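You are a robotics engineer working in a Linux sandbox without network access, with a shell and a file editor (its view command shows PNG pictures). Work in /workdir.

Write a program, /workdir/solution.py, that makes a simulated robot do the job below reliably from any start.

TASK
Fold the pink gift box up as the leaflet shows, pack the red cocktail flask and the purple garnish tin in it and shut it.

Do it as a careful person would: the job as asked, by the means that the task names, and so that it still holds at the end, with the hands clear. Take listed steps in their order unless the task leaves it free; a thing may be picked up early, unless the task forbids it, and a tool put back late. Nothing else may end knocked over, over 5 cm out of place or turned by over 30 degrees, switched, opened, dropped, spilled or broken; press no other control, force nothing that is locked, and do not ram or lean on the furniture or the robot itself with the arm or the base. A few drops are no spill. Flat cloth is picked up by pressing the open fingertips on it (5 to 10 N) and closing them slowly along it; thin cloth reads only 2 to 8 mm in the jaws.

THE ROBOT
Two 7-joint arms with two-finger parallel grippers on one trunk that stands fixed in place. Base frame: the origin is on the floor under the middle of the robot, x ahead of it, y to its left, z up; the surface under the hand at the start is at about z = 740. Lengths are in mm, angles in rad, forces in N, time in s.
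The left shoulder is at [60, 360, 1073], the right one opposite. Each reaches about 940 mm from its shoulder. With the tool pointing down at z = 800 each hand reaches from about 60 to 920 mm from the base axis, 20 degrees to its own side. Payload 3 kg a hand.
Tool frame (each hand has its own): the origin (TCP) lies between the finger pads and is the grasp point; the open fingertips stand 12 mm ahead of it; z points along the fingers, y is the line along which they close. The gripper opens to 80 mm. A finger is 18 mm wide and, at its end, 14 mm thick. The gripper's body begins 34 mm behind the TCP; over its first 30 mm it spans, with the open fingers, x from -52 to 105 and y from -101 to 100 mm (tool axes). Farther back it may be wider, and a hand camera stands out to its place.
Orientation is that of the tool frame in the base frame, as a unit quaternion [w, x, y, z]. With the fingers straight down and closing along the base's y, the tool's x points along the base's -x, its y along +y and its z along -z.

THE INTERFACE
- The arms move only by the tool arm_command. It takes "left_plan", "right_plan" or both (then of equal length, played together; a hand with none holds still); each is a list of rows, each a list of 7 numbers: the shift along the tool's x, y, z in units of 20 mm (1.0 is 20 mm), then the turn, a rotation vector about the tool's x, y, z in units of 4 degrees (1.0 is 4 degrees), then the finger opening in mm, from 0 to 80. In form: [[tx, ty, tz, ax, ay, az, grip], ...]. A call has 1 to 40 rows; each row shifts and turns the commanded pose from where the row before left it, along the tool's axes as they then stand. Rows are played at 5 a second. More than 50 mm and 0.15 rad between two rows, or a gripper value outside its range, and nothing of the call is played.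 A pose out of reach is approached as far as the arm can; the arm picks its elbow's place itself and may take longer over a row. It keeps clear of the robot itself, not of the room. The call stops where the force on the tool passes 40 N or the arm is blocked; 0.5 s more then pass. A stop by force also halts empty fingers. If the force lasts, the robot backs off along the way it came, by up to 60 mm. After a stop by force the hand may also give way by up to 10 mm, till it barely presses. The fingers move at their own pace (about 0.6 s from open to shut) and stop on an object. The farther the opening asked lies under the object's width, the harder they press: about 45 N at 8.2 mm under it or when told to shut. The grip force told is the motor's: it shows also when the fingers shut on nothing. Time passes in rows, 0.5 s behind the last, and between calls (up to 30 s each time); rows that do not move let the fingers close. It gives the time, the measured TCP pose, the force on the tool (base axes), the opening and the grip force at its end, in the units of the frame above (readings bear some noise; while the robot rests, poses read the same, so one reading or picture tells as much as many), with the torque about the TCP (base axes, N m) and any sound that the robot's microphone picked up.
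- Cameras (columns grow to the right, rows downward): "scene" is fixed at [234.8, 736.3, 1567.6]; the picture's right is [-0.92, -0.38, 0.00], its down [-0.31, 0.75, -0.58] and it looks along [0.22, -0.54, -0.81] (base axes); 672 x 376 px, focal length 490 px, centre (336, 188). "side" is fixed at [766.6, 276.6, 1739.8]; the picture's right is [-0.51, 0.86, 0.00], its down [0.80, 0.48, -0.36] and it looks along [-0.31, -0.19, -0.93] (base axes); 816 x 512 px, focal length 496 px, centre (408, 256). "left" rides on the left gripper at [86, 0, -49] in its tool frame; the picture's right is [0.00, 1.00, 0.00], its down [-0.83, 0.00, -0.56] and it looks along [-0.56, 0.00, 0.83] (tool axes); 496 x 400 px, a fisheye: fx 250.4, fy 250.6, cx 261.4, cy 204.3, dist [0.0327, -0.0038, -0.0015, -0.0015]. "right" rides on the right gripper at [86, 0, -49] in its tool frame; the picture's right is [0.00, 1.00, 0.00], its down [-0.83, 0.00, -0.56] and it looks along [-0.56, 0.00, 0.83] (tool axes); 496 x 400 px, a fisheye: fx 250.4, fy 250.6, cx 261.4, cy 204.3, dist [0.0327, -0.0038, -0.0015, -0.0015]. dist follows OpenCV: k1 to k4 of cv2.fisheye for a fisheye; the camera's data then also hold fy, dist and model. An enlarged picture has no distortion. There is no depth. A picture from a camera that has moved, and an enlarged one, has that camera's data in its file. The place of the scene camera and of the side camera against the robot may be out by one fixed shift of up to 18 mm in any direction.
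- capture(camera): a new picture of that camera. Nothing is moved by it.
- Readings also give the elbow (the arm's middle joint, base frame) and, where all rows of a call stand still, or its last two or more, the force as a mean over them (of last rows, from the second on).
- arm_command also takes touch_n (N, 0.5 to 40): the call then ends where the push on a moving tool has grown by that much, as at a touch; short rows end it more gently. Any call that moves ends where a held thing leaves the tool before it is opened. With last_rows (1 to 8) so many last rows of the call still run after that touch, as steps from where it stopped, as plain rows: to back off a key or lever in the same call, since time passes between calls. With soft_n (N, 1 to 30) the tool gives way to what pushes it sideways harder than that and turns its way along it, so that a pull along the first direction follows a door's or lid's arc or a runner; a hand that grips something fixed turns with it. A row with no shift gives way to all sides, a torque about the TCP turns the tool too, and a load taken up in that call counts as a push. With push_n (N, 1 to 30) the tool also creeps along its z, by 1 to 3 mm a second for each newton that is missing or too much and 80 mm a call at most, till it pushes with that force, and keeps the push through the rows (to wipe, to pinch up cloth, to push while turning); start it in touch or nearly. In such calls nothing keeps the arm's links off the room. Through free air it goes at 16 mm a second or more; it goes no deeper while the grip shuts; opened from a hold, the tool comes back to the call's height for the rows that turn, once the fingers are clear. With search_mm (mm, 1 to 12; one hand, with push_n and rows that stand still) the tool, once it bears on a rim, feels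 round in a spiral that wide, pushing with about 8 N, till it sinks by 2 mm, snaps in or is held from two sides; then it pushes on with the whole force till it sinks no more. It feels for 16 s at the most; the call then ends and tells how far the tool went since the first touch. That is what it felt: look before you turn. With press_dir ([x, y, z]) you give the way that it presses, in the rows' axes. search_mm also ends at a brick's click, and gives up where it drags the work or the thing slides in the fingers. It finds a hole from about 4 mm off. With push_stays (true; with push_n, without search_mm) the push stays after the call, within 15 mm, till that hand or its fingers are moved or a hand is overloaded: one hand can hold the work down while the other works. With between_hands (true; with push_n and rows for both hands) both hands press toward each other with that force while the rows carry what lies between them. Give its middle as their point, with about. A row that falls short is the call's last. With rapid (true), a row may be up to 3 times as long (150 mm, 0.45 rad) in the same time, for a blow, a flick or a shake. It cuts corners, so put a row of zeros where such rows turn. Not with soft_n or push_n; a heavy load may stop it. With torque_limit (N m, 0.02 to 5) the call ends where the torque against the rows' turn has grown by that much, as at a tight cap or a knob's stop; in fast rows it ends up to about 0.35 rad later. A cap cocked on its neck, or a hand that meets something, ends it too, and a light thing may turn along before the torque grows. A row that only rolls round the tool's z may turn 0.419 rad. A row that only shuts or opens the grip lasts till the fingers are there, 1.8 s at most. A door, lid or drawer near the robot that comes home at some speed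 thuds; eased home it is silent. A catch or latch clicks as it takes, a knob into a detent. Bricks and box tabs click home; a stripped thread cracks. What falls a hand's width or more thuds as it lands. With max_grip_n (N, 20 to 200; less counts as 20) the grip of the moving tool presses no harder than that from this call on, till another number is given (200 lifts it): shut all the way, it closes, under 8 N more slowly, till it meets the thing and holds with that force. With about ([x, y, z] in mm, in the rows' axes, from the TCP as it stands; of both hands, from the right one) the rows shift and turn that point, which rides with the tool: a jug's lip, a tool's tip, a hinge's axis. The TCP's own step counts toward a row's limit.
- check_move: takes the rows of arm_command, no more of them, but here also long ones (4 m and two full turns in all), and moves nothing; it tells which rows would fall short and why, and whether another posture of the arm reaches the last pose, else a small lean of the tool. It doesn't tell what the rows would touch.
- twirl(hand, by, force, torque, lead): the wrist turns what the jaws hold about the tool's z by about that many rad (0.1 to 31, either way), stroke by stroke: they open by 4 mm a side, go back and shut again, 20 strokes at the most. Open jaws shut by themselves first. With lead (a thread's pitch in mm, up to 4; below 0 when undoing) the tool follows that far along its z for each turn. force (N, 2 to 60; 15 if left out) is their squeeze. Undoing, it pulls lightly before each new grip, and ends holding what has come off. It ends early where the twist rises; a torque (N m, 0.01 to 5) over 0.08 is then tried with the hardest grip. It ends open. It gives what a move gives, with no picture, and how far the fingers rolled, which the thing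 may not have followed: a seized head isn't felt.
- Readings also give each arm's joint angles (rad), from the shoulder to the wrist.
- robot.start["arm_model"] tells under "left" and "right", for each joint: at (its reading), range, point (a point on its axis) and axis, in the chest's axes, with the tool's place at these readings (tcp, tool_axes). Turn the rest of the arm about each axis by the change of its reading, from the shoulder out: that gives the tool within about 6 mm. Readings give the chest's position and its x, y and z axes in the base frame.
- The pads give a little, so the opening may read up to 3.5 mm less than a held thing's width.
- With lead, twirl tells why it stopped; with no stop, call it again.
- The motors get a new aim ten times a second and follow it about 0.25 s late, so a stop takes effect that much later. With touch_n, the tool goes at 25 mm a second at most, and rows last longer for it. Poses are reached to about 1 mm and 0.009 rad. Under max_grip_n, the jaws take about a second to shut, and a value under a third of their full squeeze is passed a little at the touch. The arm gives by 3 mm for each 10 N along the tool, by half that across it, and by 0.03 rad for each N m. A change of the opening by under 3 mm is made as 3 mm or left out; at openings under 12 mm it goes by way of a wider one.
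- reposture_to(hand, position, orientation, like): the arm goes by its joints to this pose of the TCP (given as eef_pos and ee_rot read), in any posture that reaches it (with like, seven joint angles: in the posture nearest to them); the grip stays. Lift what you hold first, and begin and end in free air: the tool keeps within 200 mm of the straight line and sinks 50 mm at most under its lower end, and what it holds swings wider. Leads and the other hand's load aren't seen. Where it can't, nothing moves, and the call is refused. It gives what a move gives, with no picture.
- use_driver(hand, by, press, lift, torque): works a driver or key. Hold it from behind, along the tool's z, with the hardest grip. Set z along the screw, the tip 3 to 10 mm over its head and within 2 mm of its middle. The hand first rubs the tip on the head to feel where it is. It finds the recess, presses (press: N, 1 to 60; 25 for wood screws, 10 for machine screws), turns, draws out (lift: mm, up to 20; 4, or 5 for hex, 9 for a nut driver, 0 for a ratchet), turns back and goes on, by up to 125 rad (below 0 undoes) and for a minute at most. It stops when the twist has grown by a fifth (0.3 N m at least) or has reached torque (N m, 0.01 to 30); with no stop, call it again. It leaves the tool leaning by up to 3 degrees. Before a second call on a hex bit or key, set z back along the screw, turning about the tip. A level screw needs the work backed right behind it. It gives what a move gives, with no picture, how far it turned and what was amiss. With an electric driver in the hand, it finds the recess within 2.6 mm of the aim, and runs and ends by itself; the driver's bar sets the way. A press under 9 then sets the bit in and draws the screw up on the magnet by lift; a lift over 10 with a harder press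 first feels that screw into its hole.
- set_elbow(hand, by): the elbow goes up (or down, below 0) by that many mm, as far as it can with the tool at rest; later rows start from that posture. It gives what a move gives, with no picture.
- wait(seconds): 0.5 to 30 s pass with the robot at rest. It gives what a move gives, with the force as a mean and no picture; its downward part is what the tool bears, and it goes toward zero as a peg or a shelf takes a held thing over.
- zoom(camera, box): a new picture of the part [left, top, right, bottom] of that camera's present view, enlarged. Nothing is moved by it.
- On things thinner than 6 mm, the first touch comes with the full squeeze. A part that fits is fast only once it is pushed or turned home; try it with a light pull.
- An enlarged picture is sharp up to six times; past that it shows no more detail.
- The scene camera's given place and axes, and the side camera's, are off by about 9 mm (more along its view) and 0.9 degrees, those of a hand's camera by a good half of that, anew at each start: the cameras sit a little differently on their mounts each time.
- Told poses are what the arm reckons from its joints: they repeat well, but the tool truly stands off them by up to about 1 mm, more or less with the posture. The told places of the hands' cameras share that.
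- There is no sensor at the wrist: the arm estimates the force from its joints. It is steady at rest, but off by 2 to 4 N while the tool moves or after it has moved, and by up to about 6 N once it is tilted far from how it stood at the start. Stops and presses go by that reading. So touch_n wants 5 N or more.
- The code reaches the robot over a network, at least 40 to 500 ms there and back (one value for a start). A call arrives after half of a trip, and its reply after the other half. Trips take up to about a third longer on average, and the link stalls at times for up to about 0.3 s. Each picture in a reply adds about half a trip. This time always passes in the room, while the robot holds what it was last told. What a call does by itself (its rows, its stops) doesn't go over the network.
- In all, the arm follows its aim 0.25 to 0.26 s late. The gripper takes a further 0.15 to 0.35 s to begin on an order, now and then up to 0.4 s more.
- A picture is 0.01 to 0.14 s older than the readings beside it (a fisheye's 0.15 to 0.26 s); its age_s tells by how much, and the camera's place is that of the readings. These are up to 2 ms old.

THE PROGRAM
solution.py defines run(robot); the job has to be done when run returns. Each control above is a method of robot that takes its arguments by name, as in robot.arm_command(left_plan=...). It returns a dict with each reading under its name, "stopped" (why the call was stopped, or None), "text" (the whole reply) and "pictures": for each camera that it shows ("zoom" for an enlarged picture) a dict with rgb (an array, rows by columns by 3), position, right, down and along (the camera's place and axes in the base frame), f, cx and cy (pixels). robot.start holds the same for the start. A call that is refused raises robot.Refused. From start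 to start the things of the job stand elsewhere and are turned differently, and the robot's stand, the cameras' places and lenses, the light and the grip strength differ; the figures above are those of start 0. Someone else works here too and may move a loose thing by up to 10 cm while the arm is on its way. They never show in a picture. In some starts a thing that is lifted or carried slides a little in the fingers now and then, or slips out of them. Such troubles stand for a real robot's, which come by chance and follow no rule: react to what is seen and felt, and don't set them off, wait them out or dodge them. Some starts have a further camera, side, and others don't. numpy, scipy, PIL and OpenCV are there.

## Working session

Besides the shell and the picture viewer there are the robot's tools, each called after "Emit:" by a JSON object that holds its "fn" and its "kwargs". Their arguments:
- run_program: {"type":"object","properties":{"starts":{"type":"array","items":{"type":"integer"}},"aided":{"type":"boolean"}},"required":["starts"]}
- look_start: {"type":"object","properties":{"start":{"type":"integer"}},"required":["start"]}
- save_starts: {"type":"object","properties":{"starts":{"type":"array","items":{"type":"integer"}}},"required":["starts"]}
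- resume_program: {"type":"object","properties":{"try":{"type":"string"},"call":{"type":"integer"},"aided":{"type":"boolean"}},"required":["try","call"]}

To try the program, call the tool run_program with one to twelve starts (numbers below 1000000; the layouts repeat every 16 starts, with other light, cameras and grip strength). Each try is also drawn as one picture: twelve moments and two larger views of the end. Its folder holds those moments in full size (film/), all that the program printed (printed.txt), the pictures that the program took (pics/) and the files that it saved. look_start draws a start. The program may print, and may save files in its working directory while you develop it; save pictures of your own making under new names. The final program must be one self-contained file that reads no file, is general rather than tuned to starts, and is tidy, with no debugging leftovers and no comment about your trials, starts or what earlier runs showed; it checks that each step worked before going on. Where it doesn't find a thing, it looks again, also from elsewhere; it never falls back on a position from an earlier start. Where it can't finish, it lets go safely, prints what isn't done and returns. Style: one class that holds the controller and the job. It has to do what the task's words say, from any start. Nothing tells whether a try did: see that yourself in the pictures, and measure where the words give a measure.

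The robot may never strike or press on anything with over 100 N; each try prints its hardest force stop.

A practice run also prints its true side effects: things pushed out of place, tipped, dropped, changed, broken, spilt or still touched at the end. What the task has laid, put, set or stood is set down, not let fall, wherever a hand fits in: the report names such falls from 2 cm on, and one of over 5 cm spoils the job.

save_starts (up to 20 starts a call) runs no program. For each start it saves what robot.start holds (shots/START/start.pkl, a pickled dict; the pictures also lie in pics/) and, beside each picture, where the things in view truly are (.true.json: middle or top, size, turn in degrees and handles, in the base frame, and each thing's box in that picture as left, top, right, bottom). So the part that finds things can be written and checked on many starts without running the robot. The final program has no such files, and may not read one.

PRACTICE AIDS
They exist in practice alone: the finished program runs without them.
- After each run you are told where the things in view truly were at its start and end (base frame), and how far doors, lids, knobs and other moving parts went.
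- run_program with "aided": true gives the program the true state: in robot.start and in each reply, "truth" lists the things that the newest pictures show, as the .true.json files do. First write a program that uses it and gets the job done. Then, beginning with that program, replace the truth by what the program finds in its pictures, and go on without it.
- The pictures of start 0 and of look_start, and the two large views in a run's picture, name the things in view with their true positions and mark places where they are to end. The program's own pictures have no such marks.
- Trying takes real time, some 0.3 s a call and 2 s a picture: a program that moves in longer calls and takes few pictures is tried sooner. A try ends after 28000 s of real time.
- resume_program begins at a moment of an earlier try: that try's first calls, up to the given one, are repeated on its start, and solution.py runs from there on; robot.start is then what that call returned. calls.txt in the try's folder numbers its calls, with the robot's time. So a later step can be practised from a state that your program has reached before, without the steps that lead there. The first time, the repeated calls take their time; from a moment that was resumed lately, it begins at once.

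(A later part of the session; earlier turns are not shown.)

```bash
cd /workdir && cat src/d_hold.py
```

```text
    # ------------------------------------------------------------ holding and moving the box

    def press(self, hand, spot, azimuth, lean, opening, level=2.8):
        """Press the fingertips on the card with about 25 N and leave them there."""
        def above(height):
            return self.on_tips((*spot, level + height), azimuth, lean)
        self.approach(hand, above(70), opening)
        self.move(hand, [above(5.2)], rest=1)
        unloaded = self.force(hand)[2]
        self.move(hand, [above(-0.3)], step=1.4)
        self.holder, self.pinching = hand, False
        place, axes = self.aim[hand]
        homeward = np.array([*(SHOULDER[hand] - place[:2]), 0])
        downward = 0.28 * homeward / np.linalg.norm(homeward) - UP   # a loaded arm slides outward
        depth = 6.0
        for _ in range(3):
            self.move(hand, [(place + downward * depth, axes)], step=1.2, rest=1)
            missing = 25 - (self.force(hand)[2] - unloaded)
            if missing < 3:
                return
            depth += min(8, missing / 2)
        if missing > 12:
            raise RuntimeError('the fingers press on nothing')

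    def pinch_side(self, hand, u, azimuth, radius=47.0, lean=0.0):
        """Take the near side wall between the fingers; gives the angle at which the tool stands."""
        def goal(back):
            angle = min(self.state[self.side(1)], 90.0)
            tilt = max(angle, 56.0)     # any flatter, and the hand would meet the table
            axes = self.astride(u, azimuth, tilt, radius, lean)[1]
            return self.astride(u, azimuth, (2 * angle + tilt) / 3, radius, lean)[0] - axes[:, 2] * back, axes
        self.approach(hand, goal(60), 34, self.side(1))
        self.move(hand, [goal(35), goal(0)], rest=1)
        self.holder, self.pinching = hand, True
        if not 1.2 < self.grip(hand, 0) < 5:
            raise RuntimeError('the fingers missed the side wall')
        return np.clip(self.state[self.side(1)], 56, 90)

    def swing_side(self, hand, u, azimuth, first, last, radius=47.0, lean=0.0):
        """Turn the near side wall, held in the fingers, about its crease."""
        angles = np.linspace(first, last, int(abs(last - first) / 6) + 2)[1:]
        self.move(hand, [self.astride(u, azimuth, a, radius, lean) for a in angles], rest=1)
        self.state[self.side(1)] = last

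    def clamp(self, hand):
        """One hand holds the near side wall upright and down; the other is ready at its end."""
        if self.holder == hand and self.pinching:
            return
        self.release()
        self.look(OTHER[hand], self.side(1))
        u, azimuth, lean = (48, 0, 30) if hand == 'left' else (-56, 180, -20)
        tilt = self.pinch_side(hand, u, azimuth, 42, lean)
        self.swing_side(hand, u, azimuth, tilt, 90, 42, lean)
        self.swing_side(hand, u, azimuth, 90, 90, 38, lean)
        self.observe(OTHER[hand])

    def carry(self, hand, centre, goal, degrees, step=15.0):
        """Turn the held box about a point of it while that point goes to a goal."""
        start, way = self.aim[hand], []
        for share in np.linspace(0, 1, 9 + int(abs(degrees) / 8))[1:]:
            place, axes = self.swung(start, centre, UP, degrees * share)
            way.append((place + (goal - centre) * share, axes))
        if not self.feasible((hand, way)):
            raise RuntimeError('the box cannot be taken there')
        x, y, _ = goal + rot(UP, degrees) @ (self.at(0, 0, 0) - centre)
        self.move(hand, way, step=step, turn=0.07, rest=1)
        self.state.update(x=x, y=y, yaw=(self.state['yaw'] + degrees) % 360)

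    def square_up(self, shift=0.0):
        """Slide the box by its near side wall to the place where both arms can work on it."""
        def askew():
            return 180 - 90 * self.facing - self.state['yaw'] % 360
        goal = np.array([*self.station, TABLE]) + [0, shift, 0]
        for _ in range(3):
            if np.all(np.abs(goal - self.at(0, 0, 0)) < [11, 13, 1]) and abs(askew()) < 4:
                return
            self.release()
            angle = max(self.state[self.side(1)], 56)
            for hand, u, azimuth in [('left', 0, 0), ('right', -55, 180)][::1 if angle > 66 else -1]:
                self.park(OTHER[hand])
                pinch = self.astride(u, azimuth, angle, 47)
                place, axes = self.swung(pinch, self.at(0, 0, 0), UP, askew())
                way = next(self.routes(hand, self.astride(u, azimuth, angle, 107), 34))
                if self.feasible((hand, way + [pinch, (place + goal - self.at(0, 0, 0), axes)])):
                    break
            self.pinch_side(hand, u, azimuth)
            self.carry(hand, self.at(0, 0, 0), goal, askew())
            self.release()
            self.look(hand, self.side(1))
        raise RuntimeError('the box does not come to its place')

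    def turn_round(self):
        """Lift the blank by a side wall and turn it so that its lid lies to the right."""
        self.square_up()
        self.release()
        self.park('right')
        tilt = self.pinch_side('left', 60, 0)
        self.swing_side('left', 60, 0, tilt, tilt - 5)
        middle = self.at(60, 0, 0)
        clear = np.array([self.edge + 40, middle[1], TABLE + 35])    # of what stands farther back
        down = np.array([self.edge + 88, self.station[1] - 60, TABLE])
        stops = [middle, middle + UP * 35, clear, clear, down + UP * 35, down + UP]
        askew = 270 - self.state['yaw']
        for start, goal, degrees in zip(stops, stops[1:], (0, askew, 180, 0, 0)):
            self.carry('left', start, goal, degrees)
        self.release()
        self.look('left', self.side(1), self.side(-1))

    # ------------------------------------------------------------ folding

    def fold(self, hand, name, crease, out, along, azimuth, length, opening, top, seconds, spread=None):
        """Fold a panel of the held card up to the top angle and keep it there for some seconds.

        The crease is given by a point, the way out from it and the way along it.
        With spread, the fingers open wide and move that far back along the panel.
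        """
        crease, out, along = (self.axes @ [*vector, 0.0] for vector in (crease, out, along))
        level = self.tool((0, 0, 0), azimuth)[1]
        half = (opening + PAD_THICK) / 2
        corner = np.array([-PAD_HALF * np.sign(level[:, 0] @ out), half * np.sign(level[:, 1] @ along), TIP])

        def finger(which, distance, height, roll=0.0, lead=0.0):
            """Pose with a fingertip that far out; roll lifts finger 1, and lead puts it ahead."""
            axes = rot(np.cross(out, along), lead) @ rot(np.cross(along, UP), roll) @ level
            tip = self.at(0, 0, height) + crease + out * distance + along * half * which
            return tip - axes @ (corner * [1, which, 1]), axes

        def bent(angle):
            share = 0.0 if spread is None else ramp(angle, 55, 95)
            wider = (80 - opening) * share
            if angle >= 90:
                distance, height = (length - 10) * unit(angle) + CARD_HALF * unit(angle - 90) + [0, CREASE_Z]
            else:
                distance = length * unit(angle)[0] + CARD_HALF
                height = np.interp(angle, (49, 90), (0.62 * length, length - 10 + CREASE_Z))
            place, axes = finger(-1, distance, height)
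            return place - along * ((spread or 0) * share + wider / 2), axes, opening + wider

        angle = self.state[name]
        if angle < 20:
            self.prise(hand, finger, length, opening)
        else:
            distance, height = length * unit(angle)
            self.travel(hand, finger(-1, max(distance, 0) + 8, min(0.57 * length, height - 10)), opening)
        first = max(56, min(angle, top))
        self.move(hand, [bent(a) for a in np.linspace(first, top, int((top - first) / 6) + 2)], step=10, rest=1)
        self.dwell(seconds)
        place, axes, _ = bent(min(top, 90))
        place = place + out * (8 + length * max(0, unit(0.52 * top)[0]))
        self.move(hand, [bent(a) for a in np.arange(top, 95, -15)] + [(place, axes), (place + UP * 60, axes)], step=14)
        self.state[name] = 0.56 * top

    def prise(self, hand, finger, length, opening):
        """Lift the edge of a flat panel by friction with one finger and slip the other under it."""
        bite, lift, lead = 5.5 + self.tries, 7.0, 3.0
        outside = length + 5
        self.travel(hand, finger(1, outside, 6, -1, lead), opening)
        self.move(hand, [finger(1, outside, z, -1, lead) for z in (6, -2.5)], step=1.3)
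        floor = self.tip_height(hand)
        if floor < -1.3:        # the panel juts out over the table's edge
            x, y, _ = self.aim[hand][0]
            floor = -1.0 if max(self.edge - x, self.table_end - y) > 28 else 0.5 + 0.4 * self.tries
        self.move(hand, [finger(1, r, floor + 0.3, -1, lead) for r in np.linspace(outside, length - bite, 12)])
        roll = np.degrees(np.arcsin((lift - 1) / (opening + PAD_THICK)))
        inner = np.sqrt(length ** 2 - lift ** 2) - bite
        way = [finger(1, length - bite, floor + lift / 2, (roll - 1) / 2, lead),
               finger(1, inner, floor + lift, roll, lead), finger(1, inner, floor + lift, roll),
               finger(-1, inner, floor + 1.5, roll, -lead)]
        for angle in range(17, 50, 8):
            cos, sin = unit(angle)
            fade = (49 - angle) / 40
            way.append(finger(-1, (length - bite) * cos, min(0.62 * length, length * sin - lift + 1),
                              roll * fade, -lead * fade))
        self.move(hand, way)

    def first_holds(self):
        """Ways to hold the flat blank that leave its near side to the other hand, the best first."""
        for hold_u, hold_v, lean, work_u in ((-45, -25, -35, 30), (-30, -52, -35, 20), (-60, -25, -45, 20)):
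            for holder, sign in (('right', 1), ('left', -1)):
                hold = (hold_u * sign, hold_v), 90 - 90 * sign, lean * sign
                over, down = (self.on_tips((*hold[0], z), *hold[1:]) for z in (120, -5))
                work = [self.tool((work_u * sign, v, z), 90) for v, z in ((150, 130), (143, 0), (115, 28), (88, 38))]
                if self.feasible((holder, next(self.routes(holder, over, 80)) + [down]), (OTHER[holder], work)):
                    yield holder, hold, work_u * sign, sign

    def raise_near_side(self):
        self.release()
        self.park()
        choice = next(self.first_holds(), None)
        if not choice:
            raise RuntimeError('the blank is out of reach')
        holder, hold, u, sign = choice
        self.press(holder, *hold, 80)
        self.look(OTHER[holder])
        self.fold(OTHER[holder], self.side(1), (u, SIDE_V), (0, 1), (sign, 0), 90, WALL, 60, 84, 4)
        self.look(OTHER[holder], self.side(1))

    def raise_far_side(self):
        self.release()
        self.square_up()
        self.look('left')
        self.press('right', (-40, 50), 180, -20, 16)
        self.observe('left')
        self.fold('left', self.side(-1), (38, -SIDE_V), (0, -1), (-1, 0), 90, WALL, 40, 85, 2)
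        self.look('left', self.side(-1))

    def set_sides(self):
        """Bend both side walls far inward, so that they stay nearly upright."""
        self.release()
        self.square_up()
        self.look('left')
        tilt = self.pinch_side('right', -40, 180)
        self.swing_side('right', -40, 180, tilt, 127)
        self.dwell(8)
        self.swing_side('right', -40, 180, 127, 78)
        self.release()
        self.clamp('right')
        self.observe('left', self.side(-1))
        self.fold('left', self.side(-1), (45, -SIDE_V), (0, -1), (1, 0), 90, WALL, 0, 135, 8)
        self.look('left', self.side(-1))
        self.release()
        self.look('right', self.side(1))

    def fold_ear(self, name, su, sv):
        """Sweep an ear round into the box with the closed fingers."""
        hand = 'left' if su > 0 else 'right'
        if self.holder != OTHER[hand]:
            self.square_up()
            self.clamp(OTHER[hand])
        height = 23 if sv > 0 else 15
        cos, sin = unit(self.state[self.side(sv)])
        crease = np.array([EAR_U * su, sv * (SIDE_V + height * cos / sin), height])

        def behind(angle, gap=0.0):
            ahead, outward = (np.array([*(unit(a) * [su, -sv]), 0]) for a in (angle, angle - 90))
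            rest = (90 - angle) * (sv < 0)
            azimuth = 90 - su * (90 + rest)
            x, y, _ = np.abs(self.tool(crease, azimuth)[1].T @ self.axes @ outward)
            offset = CARD_HALF + gap + PAD_HALF * x + 19 * y
            point = crease + 40 * ahead + offset * outward
            cramped = max(0, CRAMPED - np.linalg.norm(self.at(*point)[:2] - SHOULDER[hand]))
            aside = su * 9 * ramp(angle, 70, 130) * (sv > 0)    # from the holding hand
            return self.tool(point, azimuth, aside, sv * max(0, rest) / 15 - cramped / 3.6)
        self.travel(hand, behind(0, 10 + (WALL + 1 - height) * max(0, cos)), 0)
        self.move(hand, [behind(a) for a in np.linspace(0, 142, 19)], turn=0.145, rest=1)
        self.dwell(7)
        self.move(hand, [behind(a) for a in np.linspace(142, 90, 5)] + [behind(90, 20)])
        self.state[name] = 82.0
        self.look(hand, name)

    def raise_front(self):
        """Tip the box, slip a finger under the front strip and stand the front wall up."""
        self.clamp('right')
        held = self.aim['right']
        tipped = [self.swung((held[0] + UP * 4, held[1]), self.at(-79, 0, 0), self.axes[:, 1], -angle)
                  for angle in np.linspace(0, 14, 5)]
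        self.travel('left', self.along_u(225, 20, 42, 40))
        self.move('right', tipped, rest=1)
        self.move('left', [self.along_u(160, 20, 42, 40)], step=15, rest=1)
        self.move('right', tipped[::-1] + [held], rest=1)
        arc = (25, 80, 42), (37, 78, 40), (50, 76, 34), (62, 74, 26), (75, 72, 16), (88, 72, 8), (94, 72, 6)
        self.move('left', [self.along_u(*(radius * unit(angle) + [END_U, CREASE_Z]), lean, 40)
                           for angle, radius, lean in arc], rest=1)
        self.dwell(5)
        self.move('left', [self.along_u(*pose, 40) for pose in ((100, 76, 6), (150, 85, 10), (190, 130, 20))])
        self.state['front'] = 50.0
        self.look('left', 'front')

    def roll_front(self):
        """Roll the inner wall over the front ears, squeeze it against the front wall and lock its tabs."""
        def rolled(rim, inner, radius, lean, gap=None):
            """The outer finger lies on the inner wall; given a gap, the other one closes in behind the front."""
            hinge = np.array([END_U, WALL + CREASE_Z]) + 6.8 * unit(90 + rim)
            normal, closing = unit(rim + inner), unit(-lean)
            point = hinge + radius * unit(90 + rim + inner) + CARD_HALF * normal
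            point += PAD_THICK * closing * (normal @ closing > 0.1)
            opening = 55.0 if gap is None else float(([83 + gap, 55] - point) @ closing)
            return *self.along_u(*point, lean, -opening / 2), opening

        def squeeze(pose, step=6):
            """The wall gives way between the fingers, which the robot takes for a loss of grip."""
            for _ in range(4):
                try:
                    return self.move('left', [pose], step=step, rest=3)
                except RuntimeError as stop:
                    if 'left the tool' not in str(stop):
                        raise
        self.clamp('right')
        if self.state['rim'] < 10:
            way = [self.along_u(u, z, 20, -27.5 - PAD_THICK) for u, z in ((178, 60), (150, 66), (120, 74), (95, 75))]
            self.travel('left', way[0], 55)
            self.move('left', way[1:] + [rolled(0, 0, 14, 20)], step=12)
            self.move('left', [rolled(*fold, 20) for fold in ((15, 8, 14), (30, 10, 15), (45, 10, 19))], step=3, rest=1)
            self.move('left', [rolled(*fold, 20) for fold in ((54, 12, 30), (58, 14, 38))], step=5, rest=1)
            # drawing back eases the front wall off the ears, which would else stand under the strip
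            self.move('left', [rolled(*fold, 20) for fold in ((62, 14, 31), (72, 14, 30), (85, 17, 31))], step=4, rest=1)
        else:       # the strip is bent already and has sprung back
            way = [self.along_u(u, z, lean, 40) for u, z, lean in ((150, 36, 32), (112, 38, 30), (85, 42, 22))]
            self.travel('left', way[0])
            self.move('left', way[1:], step=8, rest=1)
        self.state.update(rim=55.0, inner=55.0)
        for fold in ((92, 23, 38, 16, 3), (92, 38, 41, 12, 1), (92, 53, 42, 7, 0)):
            squeeze(rolled(*fold))
        self.release()
        self.travel('right', self.viewpoint('right'))
        for firmness in (2, 5, 8):      # leaning inward, the fingers lift the tabs as they drag over the base
            for fold in ((95, 62, 45, -16, 0), (70, 110, 46, -16, -firmness), (70, 110, 43, -6, -firmness),
                         (70, 110, 42, 0, -2)):
                squeeze(rolled(*fold))
            if self.width('left') < 12:
                squeeze(self.along_u(78.1, 1, 0, 0), 2)     # the palm presses the tabs into their slots
            if self.clicks:
                break
        self.grip('left', 40)
        if self.clicks:     # free of the fingers, the inner wall can sink the rest of the way
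            self.rise('left', 3)
            squeeze(self.along_u(77, 0, 0, 0), 2)
        self.rise('left', 100)
        if self.clicks:
            walls = ['front', 'rim', 'inner'] + [part(kind, sv) for kind in ('side', 'front ear') for sv in (1, -1)]
            self.state.update(dict.fromkeys(walls, 90.0))
        self.look('left', 'front')

    def crease_wing(self, sv):
        """Bend a wing of the lid so far that it stays upright."""
        name = part('wing', sv)
        self.release()
        self.square_up()
        self.look('right', end=True)
        self.press('left', (-178, -45 * sv), 180, 35, 0)
        self.observe('right')
        self.fold('right', name, (-226, sv * WING_V), (0, sv), (1, 0), 90, WING, 24, 158, 16, 26)
        self.release()
        self.look('right', part('wing', 1), part('wing', -1), end=True)

    def crease_flap(self):
        self.release()
        self.look('right', end=True)
        self.press('left', (-178, 0), 180, 35, 60)
        self.observe('right')
        self.fold('right', 'flap', (FLAP_U, 0), (-1, 0), (0, 1), 180, FLAP, 50, 90, 3)
        self.release()
        self.look('right', 'flap', end=True)

    def raise_back(self):
        """Take the flap between the fingers and, with the lid kept taut, swing the back wall upright."""
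        def holding(angle, lean, taut=0.0, radius=24.0):
            crease = np.array([-END_U, CREASE_Z]) + (WALL + LID + taut) * unit(180 - angle)
            return self.along_u(*(crease + radius * unit(90 - lean)), lean, 0, v=-32)
        self.square_up()
        self.clamp('left')
        start = self.state['back']
        lean = max(-20, start + self.state['flap'] - 90)
        self.travel('right', holding(start, lean, radius=64), 60)
        self.move('right', [holding(start, lean)], step=15, rest=1)
        if not 1.2 < self.grip('right', 0) < 5:
            raise RuntimeError('the fingers missed the flap')
        self.move('right', [holding(*pose, 4) for pose in np.linspace((start, lean), (96, 10), 14)], step=13, rest=1)
        self.dwell(14)
        self.move('right', [holding(*pose, 1) for pose in np.linspace((96, 10), (46, 46), 8)], step=25, rest=1)
        self.dwell(3)       # this bends the flap in again
        self.move('right', [holding(*pose, 1) for pose in np.linspace((46, 46), (44, 8), 4)], step=25, rest=1)
        self.state.update(back=44.0, flap=52.0)
        self.let_go('right', 50, 45, 10)
        self.look('right', 'back', 'flap')

    # ------------------------------------------------------------ shutting

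    def lid_slope(self):
        """How far the lid stands open."""
        return 180 - self.state['back'] - self.state['lid']

    def on_lid(self, slope, rear=None, lean=25.0):
        """Pose with one finger on the lid at this slope and, if given, the other one at u = rear."""
        closing, normal = unit(lean), unit(90 + slope)
        hinge = np.array([-81.0, WALL + CREASE_Z]) + CARD_HALF * normal
        if rear is None:
            point = hinge + 138 * unit(slope) - (80 + PAD_THICK) * closing
        else:
            point = rear, hinge[1] + max(-(rear - hinge[0] + span * closing[0]) * normal[0] / normal[1]
                                         - span * closing[1] for span in (80, 80 + PAD_THICK))
        return self.along_u(*point, -lean, -40)

    def bring_lid_over(self):
        """Push the lid up from behind and over the box, while the left hand holds the box."""
        def behind(slope, opening):
            bent = (rest - slope) * (0.08 if lid < 15 else 0.45)    # a crease that was bent before gives more
            hinge = np.array([-END_U, CREASE_Z]) + WALL * unit(max(90, slope + lid + bent))
            lean = -np.clip(slope - flap - 42, 25, 68)              # so that the flap stays clear of the palm
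            if slope > 98:
                point = hinge + (LID + CARD_HALF) * unit(slope) - 12 * unit(79 - lean)
            else:
                point = hinge + 138 * unit(slope) + CARD_HALF * unit(90 + slope)
            return *self.along_u(*point, lean, opening / 2 + PAD_THICK), opening
        self.square_up()
        self.clamp('left')
        self.observe('right', 'back', 'lid', 'flap')
        lid, flap, rest = self.state['lid'], self.state['flap'], self.lid_slope()
        way = [behind(slope, 80 * (1 - ramp(slope, 84, 98)))
               for slope in np.linspace(rest + 8, 68, int((rest - 60) / 6) + 2)]
        place, axes, opening = way[0]
        self.travel('right', (place - axes[:, 2] * 70, axes), opening, lowest=280)
        self.move('right', way, step=12, rest=1)
        self.state.update(back=90.0, lid=22.0)
        self.holder = None
        place, axes = self.pose('left')[0], self.aim['left'][1]
        self.move('left', [(place, axes)])
        self.grip('left', 30)
        self.move('left', [(place - axes[:, 2] * 35, axes), (*self.tool((220, 20, 130), 0, 25), 80)])

    def lower_lid(self):
        """Bring the lid down, wings inside, until its flap is just above the front wall."""
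        if self.lid_slope() > 62:
            self.bring_lid_over()
        else:
            self.travel('left', self.tool((220, 20, 130), 0, 25))
            self.travel('right', self.on_lid(max(self.lid_slope() + 10, 30), -97))
        slopes = [a for a in (55, 50, 45, 38, 30, 24) if a < max(self.lid_slope() + 10, 30)]
        self.move('right', [self.on_lid(a, -97) for a in slopes], step=8, rest=1)
        self.move('right', [self.on_lid(20, rear, 27.5) for rear in (-92, -82.9)], step=4, rest=1)
        self.state.update(back=90.0, lid=69.0)

    def tuck_flap(self):
        """Lower the lid further while one finger steers its flap in behind the front wall."""
        def tip_at(u, z):
            return self.tool((u, 0, z), 0, 25, spot=(-PAD_HALF, 0, TIP))

        def on_flap(angle, radius, gap=0.0):
            crease = np.array([-END_U, WALL + CREASE_Z]) + LID * unit(20)
            return tip_at(*(crease + radius * unit(20 - angle) + (CARD_HALF + gap) * unit(110 - angle)))
        self.observe('left', 'lid', 'flap')
        if not 60 < self.state['lid'] < 80:
            raise RuntimeError('the lid has not come down')
        self.aim['left'] = self.pose('left')
        self.move('left', [(*on_flap(25, 34, 22), 0), on_flap(40, 34, 4)], step=15)
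        self.move('left', [on_flap(*pose) for pose in ((60, 36), (75, 35), (95, 34), (113, 33))], step=5, rest=1)
        unloaded = self.force('right')[2]
        for slope, u, z in ((16, 61, 72), (12, 64, 68), (9, 69, 66)):
            self.play({'right': [self.on_lid(slope, -82.9, slope + 7.5)], 'left': [tip_at(u, z)]},
                      step=4, turn=0.03, rest=1)
        self.move('left', [self.tool((100, 0, 80), 0, 25), self.tool((160, 0, 120), 0, 25)], step=12)
        return self.force('right')[2] - unloaded < 12

    def shut_lid(self):
        """Shut the lid and hold it down until the card has settled."""
        ajar = self.lid_slope() < 14
        if ajar:
            self.travel('right', self.on_lid(20, -88, 27.5))
        else:
            self.lower_lid()
        if ajar or self.tuck_flap():
            self.move('right', [self.on_lid(a, -82.9, a + 7.5) for a in (9, 5, 2, 0.5)], step=3, turn=0.02, rest=1)
            self.dwell(8)
        place, axes = self.aim['right']
        self.move('right', [(place + self.axes @ shift, axes) for shift in ((-5, 0, 10), (-20, 0, 100))], step=8)
        self.state.update(back=89.0, lid=91.0, flap=88.0)
        self.look('right', 'back', 'lid')
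```

```bash
cd /workdir && cat src/e_job.py
```

```text
    # ------------------------------------------------------------ the flask and the tin

    @staticmethod
    def footprint(name, middle, heading):
        """Points that cover the flask or the tin as seen from above."""
        width, length = THINGS[name]
        grid = np.stack(np.meshgrid(np.linspace(-0.5, 0.5, 11) * length, np.linspace(-0.5, 0.5, 7) * width), -1)
        points = grid.reshape(-1, 2)
        if name == 'flask':
            points = np.vstack([points, [length / 2 + CAP / 2, 0], [length / 2 + CAP, 0]])
        else:
            points = points * np.minimum(1, width / 2 / (np.linalg.norm(points, axis=1, keepdims=True) + 1e-9))
        return middle + points @ rot(UP, heading)[:2, :2].T

    def room(self, name, points):
        """How far points are from the other thing."""
        others = [self.footprint(other, *found) for other, found in self.things.items() if other != name]
        return cdist(points, np.vstack(others)).min()

    def hand_fits(self, name, place, axes):
        """Whether an open hand can come down to this pose past the box and the other thing."""
        tips = [(place + axes @ [0, sign * 45, TIP])[:2] for sign in (1, -1)]
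        x, y, z = ((self.outline(self.state) - place) @ axes).T
        inward = np.array([*(SHOULDER['right'] - place[:2]), 0]) @ axes[:, :2]
        joint = 88 * inward / np.linalg.norm(inward)
        wrist = (np.hypot(x - joint[0], y - joint[1]) < 58) & (z < -150)
        body = (np.abs(x) < 40) & (np.abs(y) < 106) & (z < -30)
        camera = (x > -58) & (x < 110) & (np.abs(y) < 45) & (z < -30)
        fingers = (np.abs(x) < 12) & (np.abs(y) < 56) & (z < TIP)
        return self.room(name, tips) > 10 and not np.any(wrist | body | camera | fingers)

    def inside(self, name, middle, heading):
        """Whether a thing that lies there is within the walls of the box."""
        local = (self.footprint(name, middle, heading) - self.at(0, 0, 0)[:2]) @ self.axes[:2, :2]
        return bool(np.all(np.abs(local) < 80))

    def leeway(self, name, middle, heading):
        """How far a thing that lies there is from where the box is to be slid and folded."""
        points = self.footprint(name, middle, heading)
        placed = {**self.state, **dict(zip(POSE, [*self.station, 90]))}
        hull = cv2.convexHull(self.outline({**placed, **dict.fromkeys(PANELS, 0.0)})[:, :2].astype(np.float32))
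        beside = -max(cv2.pointPolygonTest(hull, point, True) for point in points.tolist())
        lid = self.outline({**placed, **OPEN_BOX})
        beside = min(beside, cdist([middle], lid[lid[:, 2] > TABLE + 50, :2]).min() - 96)     # the hand needs room
        poses = np.linspace([self.state[key] for key in POSE], [*self.station, 180 - 90 * self.facing], 10)[1:]
        swept = np.vstack([self.outline({**self.state, **dict(zip(POSE, pose))})[:, :2] for pose in poses])
        return beside if cdist(points, swept).min() > 6 else min(beside, 0)

    def grasp(self, hand, name, leans, height):
        """A pose in which a hand reaches a thing with its fingertips at this height, or None."""
        middle, heading = self.things[name]
        away = (middle - SHOULDER[hand]) / np.linalg.norm(middle - SHOULDER[hand])
        headings = (heading, heading + 180) if name == 'flask' else range(0, 360, 15)
        for lean in leans:
            liked, slant, poses = away if lean else unit(200), unit(lean)[1], []
            for camera in sorted(headings, key=lambda h: -unit(h) @ liked):
                axes = rot(UP, camera) @ rot((0, 1, 0), -lean) @ upright(0)
                place = [*(middle + 6 * slant * unit(camera)), TABLE + height + PAD_HALF * slant] - axes[:, 2] * TIP
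                if (not lean or unit(camera) @ away > 0.5) and self.hand_fits(name, place, axes):
                    poses.append((place, axes))
            for place, axes in poses[:4]:
                if self.feasible((hand, next(self.routes(hand, (place + [*(4 * away), 0], axes), 76)))):
                    return place, axes
        return None

    def pick(self, hand, name, leans, height):
        """Take a thing up off the table, looking again on the way down; gives the pose it was taken in."""
        for _ in range(4):
            pose = self.grasp(hand, name, leans, height)
            if pose is None:
                raise RuntimeError(f'the {name} is out of reach')
            self.travel(hand, (pose[0] + UP * 100, pose[1]), 76)
            if self.find(name, hand) > 12:
                continue
            place, axes = self.grasp(hand, name, leans, height) or pose
            if Rotation.from_matrix(axes.T @ pose[1]).magnitude() > 0.6:
                continue
            self.move(hand, [(place + UP * 100, axes), (place + UP * 30, axes)], step=25, rest=1)
            self.move(hand, [(place, axes)], step=5, touch_n=12)
            if abs(self.grip(hand, 40) - THINGS[name][0]) > 5:
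                self.let_go(hand, 76)
                raise RuntimeError(f'the fingers missed the {name}')
            self.move(hand, [(place + UP * 15, axes)], step=8)
            return place, axes
        raise RuntimeError(f'the {name} does not stay in one place')

    def put(self, hand, pose, opening):
        """Lower the held thing until it stands, and let it go."""
        place, axes = pose
        self.move(hand, [(np.array([*place[:2], self.aim[hand][0][2]]), axes)])
        try:
            self.move(hand, [(place + UP * 4, axes)], step=5, touch_n=10)
        except RuntimeError:
            if self.aim[hand][0][2] > place[2] + 12:
                raise
        else:
            self.move(hand, [(place - UP * 0.5, axes)], step=1.5, rest=1)
        self.grip(hand, opening)
        self.rise(hand, 70)

    def lay_down(self, hand, place, axes):
        """Carry the held thing, low over the table, to a pose and leave it there."""
        self.travel(hand, (place + UP * 15, axes), 40, lowest=55, margin=45)
        self.put(hand, (place, axes), 76)

    def bring(self, hand, name, source, deliver):
        """Deliver the held thing; if that fails with the thing still in hand, put it back."""
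        try:
            deliver()
        except RuntimeError:
            if self.opening[hand] < THINGS[name][0] and self.width(hand) > 44:
                self.lay_down(hand, *source)
            raise

    def free_spot(self, hand, name):
        """The nearest place on the bare table where a thing is out of the way and in easy reach."""
        middle, heading = self.things[name]
        wood = np.max([self.plan_view(view, 'wood') for view in next(self.overviews())], 0)
        bare = cv2.erode((wood > 0.5).astype(np.uint8), np.ones((5, 5), np.uint8))
        own, corner = self.footprint(name, middle, heading), np.array([self.edge, self.table_end])
        reach = max(REACH, np.linalg.norm(middle - SHOULDER[hand]))
        spots = [np.array([x, y]) for x in np.arange(corner[0], 900, 10) for y in np.arange(corner[1], 200, 10)]
        for spare in (16, 8, 0):
            for spot in sorted(spots, key=lambda p: np.linalg.norm(p - middle)):
                points = own + spot - middle
                if (np.linalg.norm(spot - SHOULDER['right']) < REACH - 2 * spare
                        and np.linalg.norm(spot - SHOULDER[hand]) < reach and np.all(points > corner + 12 + spare)):
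                    rows, columns = ((points - np.array(AREA)[:, 0]) / CELL).round().astype(int).T
                    vacant = (bare[rows, columns] > 0) | (cdist(points, own).min(1) < 35)
                    if (vacant.all() and self.room(name, points) > 20 + spare
                            and self.leeway(name, spot, heading) > 30 + spare):
                        return spot
        raise RuntimeError(f'there is no room for the {name}')

    def set_aside(self, name):
        """Move a thing over the table to a better place."""
        self.park()
        hand = next((hand for hand in HANDS[::-1] if self.grasp(hand, name, LEANS, 3)), None)
        if hand is None:
            raise RuntimeError(f'the {name} is out of reach')
        spot = self.free_spot(hand, name)
        place, axes = source = self.pick(hand, name, LEANS, 3)
        goal = place + [*(spot - self.things[name][0]), 0]
        self.bring(hand, name, source, lambda: self.lay_down(hand, goal, axes))
        self.rise(hand, 30)
        self.find(name, hand)
        self.park('left')

    def slot(self, name, sign):
        """Where a thing goes in the box, and the hand's azimuth; sign tells which end the cap is at."""
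        if name == 'flask':
            return (20, -sign * CAP / 2), 90
        grid = [(u, v) for u in range(-40, 41, 10) for v in range(-40, 41, 10)]
        for spot in sorted(grid, key=lambda p: np.hypot(p[0] + 40, p[1])):
            middle = self.at(*spot, 0)[:2]
            flask = self.footprint('flask', *self.things['flask'])
            for azimuth in (15, 90):
                across = unit(azimuth + 90) * (59 + PAD_THICK) / 2
                tips = np.array([spot + across, spot - across])
                clear = cdist([self.at(*tip, 0)[:2] for tip in tips], flask).min() > 12
                if clear and np.abs(tips).max() < 62 and cdist([middle], flask).min() > 29:
                    return spot, azimuth
        raise RuntimeError('there is no room for the tin in the box')

    def pack(self, name):
        """Lay a thing in the open box."""
        self.release()
        if self.tries:
            self.find(name)
        if self.inside(name, *self.things[name]):
            return
        if not self.grasp('right', name, (0,), 8.7):
            self.square_up(shift=110)
            self.set_aside(name)
        self.square_up()
        self.look('left')
        source = self.pick('right', name, (0,), 8.7)     # held high, so that the hand stays above the walls
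        spot, azimuth = self.slot(name, np.sign(unit(self.things[name][1]) @ source[1][:2, 0]))

        def deliver():
            self.travel('right', self.tool((*spot, 85), azimuth), 40, lowest=55, margin=45)
            if self.observe('left') > 25:
                raise RuntimeError('the box has been moved')
            self.put('right', self.tool((*spot, 11.5), azimuth), 59)
        self.bring('right', name, source, deliver)
        self.move('right', [(*self.tool((*spot, 130), azimuth), 80)], rest=2)
        self.find(name)

    # ------------------------------------------------------------ the job

    def calibration_views(self):
        """Pictures of the flat blank by both hands, from several heights and sides."""
        over = {}
        for hand, u in zip(HANDS, sorted((60 * self.facing, -230 * self.facing), reverse=True)):
            out = self.at(u, 0, 0)[:2] - [30, 0] - SHOULDER[hand]
            over[hand] = np.array([*(SHOULDER[hand] + out * min(1, 730 / np.linalg.norm(out))), TABLE])
        for heading, height in ((180, 230), (255, 150), (180, 100), (105, 150)):
            self.play({hand: [(over[hand] + UP * height, upright(heading), 80.0)] for hand in HANDS}, rest=2)
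            yield from (self.capture(hand) for hand in HANDS)

    def survey(self):
        """Find the blank and the table, and learn from the blank how the cameras sit on the hands."""
        self.state.update(dict.fromkeys(MOUNT, 0.0))
        loose = {'x': 20.0, 'y': 20.0, 'yaw': 5.0, **MOUNT}
        for wide in self.overviews():
            rough = self.search_table(wide, self.state)
            if self.refine(wide, rough, loose, (20, 14, 9, 5, 3))[3] > 0.7:
                break
        else:
            raise RuntimeError('the blank is not to be seen')
        self.state = rough
        views = list(self.calibration_views())
        state = self.refine(views, rough, loose, (20, 14, 9, 5, 3, 3))[0]
        if any(self.refine([view], state, {'x': 0.1}, (3,))[3] < 0.75 for view in views):
            raise RuntimeError('the pictures of the blank do not agree')
        self.state = state
        self.edge, self.table_end = self.find_table(wide + views[:4])
        self.things = {name: found for name in THINGS if (found := self.find_thing(wide + views[:4], name))}

    def choose_station(self):
        """Choose where to fold the box: by the table's edge, in reach and, if it can be, clear of the things."""
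        x = self.edge + 91
        farthest = min(np.sqrt(REACH ** 2 - (x + 45) ** 2) - 285, np.sqrt(REACH ** 2 - (x - 50) ** 2) - 390)
        roomy = 0.3 * x + 15        # farther left, the left forearm would be in the right hand's way
        places = [np.array([x, min(y, farthest)]) for y in roomy + np.arange(0, 31, 10)]
        for self.station in places + places[:1]:
            if not self.hindering():
                break

    def hindering(self, margin=32.0):
        """The things that are in the way, the worst first."""
        leeway = {name: self.leeway(name, *self.things[name]) for name in THINGS}
        return sorted((name for name in THINGS if leeway[name] < margin), key=leeway.get)

    def make_room(self):
        """Look where the things lie now, and move those that are in the way."""
        self.release()
        self.park()
        for name in THINGS:
            self.find(name)
        for name in self.hindering(27):
            self.set_aside(name)

    def stand_clear(self):
        """Take both hands off the work, the holding one last."""
        for hand in sorted(HANDS, key=lambda name: name == self.holder):
            try:
                if hand == self.holder:
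                    self.release()
                elif self.aim[hand][0][2] < TABLE + 120 or self.opening[hand] == 0:
                    self.let_go(hand, back=20)
            except RuntimeError as trouble:
                print(f'The {hand} hand does not come free: {trouble}')
        self.park()

    def step(self, what, action, done=None, panels=()):
        """Do something until the pictures show that it is done; after trouble, start from a fresh look."""
        for self.tries in range(4):
            try:
                if done is None or not done():
                    action()
                if done is None or done():
                    return
                print(f'{what}: not done yet')
            except RuntimeError as trouble:
                print(f'{what}: {trouble}')
                self.stand_clear()
                if self.station is not None:
                    self.find_box(self.side(1), *panels)
        raise RuntimeError(f'could not {what}')

    def fold_step(self, what, action, least, *panels):
        """A step that is done once these panels stand at that angle or more."""
        self.step(what, action, lambda: all(self.state[name] >= least for name in panels), panels)

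    def prepare(self):
        self.step('survey the table', self.survey)
        for name in set(THINGS) - set(self.things):
            self.find(name)
        self.choose_station()
        if self.hindering():
            self.step('make room', self.make_room)

    def fold_sides(self):
        self.fold_step('raise the near side', self.raise_near_side, 32, self.side(1))
        self.fold_step('raise the far side', self.raise_far_side, 32, self.side(-1))
        self.fold_step('set the sides upright', self.set_sides, 66, self.side(1), self.side(-1))
        self.step('turn the blank round', self.turn_round, lambda: self.facing > 0)

    def fold_ears(self):
        for su, kind in ((1, 'front ear'), (-1, 'back ear')):
            for sv in (-1, 1):
                name = part(kind, sv)
                self.fold_step(f'fold in a {kind}', lambda: self.fold_ear(name, su, sv), 66, name)

    def fold_front(self):
        self.fold_step('raise the front wall', self.raise_front, 30, 'front')
        self.clicks = 0
        self.step('lock the front wall', self.roll_front, lambda: self.clicks and self.state['front'] > 80, ('front',))

    def fold_back(self):
        self.step('make room', self.make_room)
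        for sv in (1, -1, 1):
            self.fold_step('crease a wing', lambda: self.crease_wing(sv), 85, part('wing', sv))
        self.fold_step('crease the flap', self.crease_flap, 35, 'flap')
        self.step('raise the back wall', self.raise_back, lambda: self.state['back'] > 32, ('back', 'lid', 'flap'))

    def pack_things(self):
        for name in THINGS:
            self.step(f'pack the {name}', lambda: self.pack(name), lambda: self.inside(name, *self.things[name]))

    def shut_box(self):
        self.step('shut the lid', self.shut_lid, lambda: abs(self.lid_slope()) < 6 and abs(self.state['back'] - 90) < 9,
                  ('back', 'lid', 'flap'))

    def run(self):
        stages = [('finding the things', self.prepare), ('the sides', self.fold_sides),
                  ('the ears', self.fold_ears), ('the front wall', self.fold_front),
                  ('the back wall and the lid', self.fold_back), ('packing', self.pack_things),
                  ('shutting the box', self.shut_box)]
        try:
            while stages:
                stages[0][1]()
                stages.pop(0)
            print('The box is folded, packed and shut.')
        except RuntimeError as trouble:
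            print(f'Stopped: {trouble}. Not done: {", ".join(what for what, _ in stages)}.')
        try:
            self.stand_clear()
        except RuntimeError as trouble:
            print(f'The hands stay where they are: {trouble}')


def run(robot):
    GiftBoxJob(robot).run()
```

```bash
cd /workdir && cat src/b_see.py src/b2_things.py
```

```text
    # ------------------------------------------------------------ pictures

    def make_view(self, hand, picture):
        """A hand camera's picture, with maps of the colours that matter."""
        rgb = cv2.GaussianBlur(picture['rgb'].astype(np.float32), (0, 0), 0.8)
        red, green, blue = cv2.split(rgb)
        light = (red + green + blue) / 3 + 10
        view = {**picture, 'hand': hand, 'axes': np.column_stack([picture[key] for key in ('right', 'down', 'along')])}
        usable = (light > 28) & self.unhidden(view)
        magenta = (red + blue - 2 * green) / light
        warmth = (red - blue) / light
        if hand not in self.cast:
            warm = usable & (warmth > np.percentile(warmth[usable], 60))
            wood = warm & (magenta < np.percentile(magenta[warm], 20) + 0.1)
            self.cast[hand] = np.median(magenta[wood]), np.median(warmth[wood])
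        magenta -= self.cast[hand][0]
        warmth -= self.cast[hand][1]
        pink = ramp(magenta, 0.1, 0.26)
        level = np.clip(magenta, 0, 0.6) * usable
        groove = ramp(cv2.morphologyEx(level, cv2.MORPH_BLACKHAT, np.ones((9, 9), np.uint8)), 0.05, 0.3)
        wood = ramp(warmth, -0.26, -0.16) * (1 - pink)
        maps = {'usable': 1, 'pink': pink, 'wood': wood, 'ink': magenta * light,
                'vote': 1.2 * pink - 0.8 * wood - 0.2,
                'groove': cv2.GaussianBlur(groove, (0, 0), 1.0),
                'orange': red - blue, 'yellow': (green - blue) / light,
                'flask': ramp(warmth, 0.0, 0.12) * ramp(magenta, 0.4, 0.6),
                'tin': ramp(warmth, -0.28, -0.38) * ramp(magenta, 0.08, 0.18) * (warmth > -1)}
        return {**view, **{key: (value * usable).astype(np.float32) for key, value in maps.items()}}

    def unhidden(self, view):
        """The pixels of a view that neither its own gripper's body nor the other hand fills."""
        mask = np.ones(view['rgb'].shape[:2], np.uint8)
        mask[int(0.87 * len(mask)):] = 0
        place, axes = self.pose(OTHER[view['hand']])
        for block in HAND_BLOCKS:
            points = np.stack(np.meshgrid(*(np.linspace(*span, 4) for span in block)), -1).reshape(-1, 3)
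            pixels = self.project(view, place + points @ axes.T)
            cv2.fillConvexPoly(mask, cv2.convexHull(pixels.astype(np.int32)), 0)
        return mask > 0

    def camera(self, view, state=None):
        """Place and axes of a view's camera, corrected for how it sits on its mount."""
        mount = np.array([(state or self.state)[view['hand'], k] for k in range(6)])
        return view['position'] + view['axes'] @ mount[:3], view['axes'] @ cv2.Rodrigues(np.radians(mount[3:]))[0]

    def project(self, view, points, state=None):
        """Pixels of points in a fisheye view."""
        place, axes = self.camera(view, state)
        x, y, z = np.moveaxis((points - place) @ axes, -1, 0)
        radius = np.hypot(x, y) + 1e-9
        angle = np.arctan2(radius, z)
        bend = np.polyval([*view['dist'][::-1], 1], np.minimum(angle, 1.4) ** 2)
        scale = angle * bend / radius
        return np.stack([view['cx'] + view['f'] * x * scale, view['cy'] + view['fy'] * y * scale], -1)

    def plan_view(self, view, key, height=0.0, cell=CELL):
        """One of a view's maps, laid out on a level plane: rows are x, columns y."""
        x, y = np.meshgrid(np.arange(*AREA[0], cell), np.arange(*AREA[1], cell), indexing='ij')
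        return read(view[key], self.project(view, np.stack([x, y, np.full_like(x, TABLE + height)], -1)))

    # ------------------------------------------------------------ box model

    @staticmethod
    def panel_frames(state):
        """Turns and shifts that take each panel from the flat blank to its place."""
        frames = {'base': (rot(UP, state['yaw']), np.array([state['x'], state['y'], TABLE + CREASE_Z]))}
        for name, (parent, crease, out, _) in PANELS.items():
            if parent:
                turn, shift = frames[parent]
                fold, crease = rot((out[1], -out[0], 0), state[name]), np.array([*crease, 0.0])
                frames[name] = turn @ fold, shift + turn @ (crease - fold @ crease)
        return np.array([f[0] for f in frames.values()]), np.array([f[1] for f in frames.values()])

    def outline(self, state, lift=0.0):
        """The outline samples in the room, raised off the middle of the card by lift."""
        turns, shifts = (a[SAMPLES['panel']] for a in self.panel_frames(state))
        return np.einsum('nij,nj->ni', turns, SAMPLES['at'] + np.outer(lift, UP)) + shifts

    def render(self, view, state):
        """What a view should show: the box's silhouette and the pixels of its outlines."""
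        turns, shifts = self.panel_frames(state)
        eye = self.camera(view, state)[0]
        facing = np.sign(np.einsum('ni,ni->n', eye - shifts, turns[:, :, 2]))
        lift = CARD_HALF * facing[SAMPLES['panel']]
        pixels = self.project(view, self.outline(state, lift), state)
        mask = np.zeros(view['pink'].shape, np.uint8)
        for ring in RINGS:
            cv2.fillPoly(mask, [np.rint((pixels[ring] - 0.5) * 8).astype(np.int32)], 1, shift=3)
        return mask.astype(np.float32), pixels, lift

    def visible_edges(self, view, state):
        """Which outline samples no panel hides, and which of these show a cut face."""
        turns, shifts = self.panel_frames(state)
        eye, points = self.camera(view, state)[0], self.outline(state)
        seen = SAMPLES['kind'] > 0
        for index, (turn, shift) in enumerate(zip(turns, shifts)):
            start, end = (points - shift) @ turn, (eye - shift) @ turn
            crosses = (start[:, 2] * end[2] < 0) & (np.abs(start[:, 2]) > 2)
            hit = start + (end - start) * (start[:, 2:] / (start[:, 2:] - end[2] + 1e-9))
            seen &= ~(crosses & (read(self.panel_map, hit[:, :2] + MAP_ORIGIN) == index + 1))
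        sight = eye - points
        out = np.einsum('nij,nj->ni', turns[SAMPLES['panel']], SAMPLES['out'])
        width = 2 * CARD_HALF * view['f'] * np.einsum('ni,ni->n', out, sight) / np.einsum('ni,ni->n', sight, sight)
        cut = (SAMPLES['kind'] == 2) & (width > 1.3) & (points[:, 2] > TABLE + 8)
        return seen, seen & (cut | (SAMPLES['kind'] == 3))

    def agreement(self, views, state, grooves=False):
        """How well a state of the box explains the pink in the views."""
        score = 0.0
        for view in views:
            score += float(np.vdot(self.render(view, state)[0], view['vote']))
            if grooves:
                pixels = self.project(view, self.outline(state), state)
                score += 40 * read(view['groove'], pixels)[self.visible_edges(view, state)[1]].sum()
        return score

    def match_edges(self, view, state, span):
        """Pair the model's edges with those that a view shows within span pixels.

        Gives the samples paired, their lifts, the pixels found, the directions
        searched, and how many samples the view plainly contradicts.
        """
        mask, pixels, lift = self.render(view, state)
        seen, cut = self.visible_edges(view, state)
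        points = self.outline(state)
        turns, sight = self.panel_frames(state)[0][SAMPLES['panel']], points - self.camera(view, state)[0]
        edge_on = np.abs(np.einsum('ni,ni->n', turns[:, :, 2], sight)) < EDGE_ON * np.linalg.norm(sight, axis=1)
        along = np.einsum('nij,nj->ni', turns, SAMPLES['along'])
        middles = self.project(view, points, state)
        tangent = self.project(view, points + along, state) - middles
        size = np.linalg.norm(tangent, axis=1, keepdims=True)
        tangent /= size + 1e-9
        normal = tangent[:, ::-1] * [1, -1]
        normal *= np.where(read(mask, pixels + 2 * normal) > read(mask, pixels - 2 * normal), -1, 1)[:, None]

        def covered(offset):
            return read(mask, pixels + offset * normal) > 0.5
        rim = seen & covered(-3) & ~covered(1.5) & ~covered(3.5) & ~covered(6) & (SAMPLES['kind'] < 3) & ~(edge_on & ON_WING)
        groove = cut & covered(-6) & covered(6)
        inside = cv2.erode(view['usable'], np.ones((3, 3)), borderValue=0)
        index = np.flatnonzero((rim | groove) & (size[:, 0] > 0.25) & (read(inside, pixels) > 0.5))
        if not len(index):
            return index, lift * 0, np.zeros((0, 2)), np.zeros((0, 2)), 0
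        lift = np.where(rim | (SAMPLES['kind'] == 3), lift, 0.0)
        start = np.where(rim[:, None], pixels, self.project(view, self.outline(state, lift), state))[index]
        rim, normal, tangent = rim[index], normal[index], tangent[index]

        offsets = np.arange(-span - 5, span + 5.1, 0.5)
        lines = start[:, None] + offsets[:, None] * normal[:, None]
        ink, pink, wood, dark = (np.mean([read(view[key], lines + k * tangent[:, None]) for k in (-2, 0, 2)], 0)
                                 for key in ('ink', 'pink', 'wood', 'groove'))
        kernel = np.arange(-10, 11) * np.exp(-0.5 * (np.arange(-10, 11) / 2.5) ** 2)
        fall = cv2.filter2D(ink, -1, -kernel[None] / np.abs(kernel).sum())[:, 10:-10]
        step = np.clip(pink[:, 4:-16] - pink[:, 16:-4], 0, 1)
        response = np.where(rim[:, None], fall * (step > 0.5) / 8, dark[:, 10:-10] * 3)
        offsets = offsets[10:-10]
        best = np.argmax(response * (1 - 0.5 * (offsets / span) ** 2), axis=1)
        rows = np.arange(len(best))
        near = np.abs(np.arange(len(offsets)) - best[:, None]) <= 4
        weight = np.clip(response - 0.6 * response[rows, best][:, None], 0, None) * near + 1e-9
        found = start + normal * ((weight @ offsets) / weight.sum(1))[:, None]
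        good = (response[rows, best] > 0.6) & (best > 0) & (best < len(offsets) - 1)
        middle = pink.shape[1] // 2
        wrong = rim & ~good & ((wood[:, middle - 9] > 0.6) | (pink[:, middle + 9] > 0.6))
        return index[good], lift, found[good], normal[good], int(wrong.sum())

    def refine(self, views, state, spread, spans=(9, 5, 3, 3)):
        """Fit the named values to the edges in the views; spread is how far each may be off.

        Gives the state, the uncertainty of each value, the number of edge points
        that agree with it and their share of all that say anything.
        """
        names, prior, state = list(spread), dict(state), dict(state)
        sigma = np.array([spread[n] for n in names], float)
        for span in spans:
            pairs = [self.match_edges(view, state, span) for view in views]

            def misfit(trial):
                return np.concatenate([
                    np.einsum('ni,ni->n', self.project(view, self.outline(trial, lift)[index], trial) - found, normal)
                    for view, (index, lift, found, normal, _) in zip(views, pairs)])
            error = misfit(state)
            slope = np.column_stack([(misfit({**state, n: state[n] + 0.05}) - error) / 0.05 for n in names])
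            gone = np.array([state[n] - prior[n] for n in names])
            change = np.zeros(len(names))
            for scale in (span, span / 2, span / 4, span / 4):
                weight = 1 / (1 + ((error + slope @ change) / scale) ** 2) ** 2 / EDGE_NOISE ** 2
                stiffness = slope.T @ (slope * weight[:, None]) + np.diag(sigma ** -2)
                change = -np.linalg.solve(stiffness, slope.T @ (weight * error) + gone / sigma ** 2)
            for name, delta in zip(names, change):
                state[name] += delta
        error = np.abs(error + slope @ change)
        agree = int((error < 2).sum())
        share = agree / max(1, len(error) + sum(pair[4] for pair in pairs))
        return state, dict(zip(names, np.sqrt(np.diag(np.linalg.inv(stiffness))))), agree, share

    def slide(self, views, state, steps=(12, 6, 3)):
        """Shift and turn the model for as long as it covers the pink better."""
        best = self.agreement(views, state)
        for step in steps:
            for _ in range(12):
                trials = [{**state, name: state[name] + sign * step / (4 if name == 'yaw' else 1)}
                          for name in POSE for sign in (1, -1)]
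                scores = [self.agreement(views, trial) for trial in trials]
                if max(scores) <= best:
                    break
                best, state = max(scores), trials[int(np.argmax(scores))]
        return state

    def scan(self, views, state, names):
        """The angles of these folds that suit the views best; a panel is tried with the one that hangs on it."""
        def best(group, step):
            trials = [dict(zip(group, angles)) for angles in product(np.arange(0.0, 112, step), repeat=len(group))]
            return max(({**state, **trial} for trial in trials), key=lambda trial: self.agreement(views, trial, True)
                       - 0.5 * sum(abs(trial[name] - state[name]) for name in group))
        for name in names:
            for child in names:
                if PANELS[child][0] == name:
                    state = best((name, child), 10)
        for name in names:
            state = best((name,), 3)
        return state

    def search_table(self, views, state):
        """Look for the box, folded as it is, all over the table."""
        votes = np.mean([self.plan_view(view, 'vote', 3) for view in views], 0).astype(np.float32)
        half = int(350 / CELL)
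        votes = cv2.copyMakeBorder(votes, half, half, half, half, cv2.BORDER_CONSTANT, value=0)
        found = []
        for yaw in range(0, 360, 5):
            points = self.outline({**state, 'x': 0, 'y': 0, 'yaw': yaw})[:, 1::-1] / CELL + half
            stamp = np.zeros((2 * half + 1,) * 2, np.float32)
            for ring in RINGS:
                cv2.fillPoly(stamp, [np.rint(points[ring]).astype(np.int32)], 1)
            _, score, _, (column, row) = cv2.minMaxLoc(cv2.matchTemplate(votes, stamp, cv2.TM_CCORR))
            found.append((score, yaw, AREA[0][0] + row * CELL, AREA[1][0] + column * CELL))
        first = max(found)
        opposite = max(f for f in found if abs((f[1] - first[1]) % 360 - 180) < 30)
        trials = [self.slide(views, {**state, 'x': x, 'y': y, 'yaw': yaw}) for _, yaw, x, y in (first, opposite)]
        return max(trials, key=lambda trial: self.agreement(views, trial))

    # ------------------------------------------------------------ table, flask and tin

    def find_table(self, views):
        """Where the table's near edge (x) and its right end (y) are."""
        rise_x = rise_y = 0
        for view in views:
            orange = self.plan_view(view, 'orange')
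            known = (self.plan_view(view, 'usable') > 0.99) & (self.plan_view(view, 'pink') < 0.1)
            rise_x = rise_x + (orange[2:] - orange[:-2]) * (known[2:] & known[:-2])
            rise_y = rise_y + (orange[:, 2:] - orange[:, :-2]) * (known[:, 2:] & known[:, :-2])
        x, y = (np.arange(*span, CELL)[1:-1] for span in AREA)
        row = np.argmax(rise_x.sum(1) * (x < self.state['x']))
        column = np.argmax(rise_y[row:row + 80].sum(0) * (y < self.state['y'] - 150))
        return x[row], y[column]

    def find_thing(self, views, name):
        """Middle and heading of the flask's or the tin's body, or None if no view shows it.

        The flask heads toward its cap.
        """
        width, length = THINGS[name]
        best, found = 30.0, None
        for view in views:
            patch = (self.plan_view(view, name, THING_HEIGHT / 2, FINE_CELL) > 0.5).astype(np.uint8)
            patch = cv2.morphologyEx(patch, cv2.MORPH_CLOSE, np.ones((7, 7), np.uint8))
            eye = self.camera(view)[0]
            for contour in cv2.findContours(patch, cv2.RETR_EXTERNAL, cv2.CHAIN_APPROX_SIMPLE)[0]:
                corners = contour[:, 0, ::-1] * FINE_CELL + [AREA[0][0], AREA[1][0]]
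                middle, size, heading = cv2.minAreaRect(corners.astype(np.float32))
                heading += 90 * (size[1] > size[0])
                middle = np.array(middle, float)
                smear = np.linalg.norm(middle - eye[:2]) * THING_HEIGHT / (eye[2] - TABLE)
                excess = np.sort(size) + FINE_CELL - [width, length]
                doubt = np.abs(excess - np.clip(excess, 0, smear)).sum() * 1.5 + smear / 2
                if doubt < best and np.linalg.norm(middle - SHOULDER['right']) < REACH + 170:
                    sites = [[*(middle + sign * (length / 2 + k) * unit(heading)), TABLE + THING_HEIGHT / 2]
                             for sign in (1, -1) for k in (7, 11, 15)]
                    gold = read(view['yellow'], self.project(view, np.array(sites)))
                    best, found = doubt, (middle, heading + 180 * (gold[3:].sum() > gold[:3].sum()))
        return found
```

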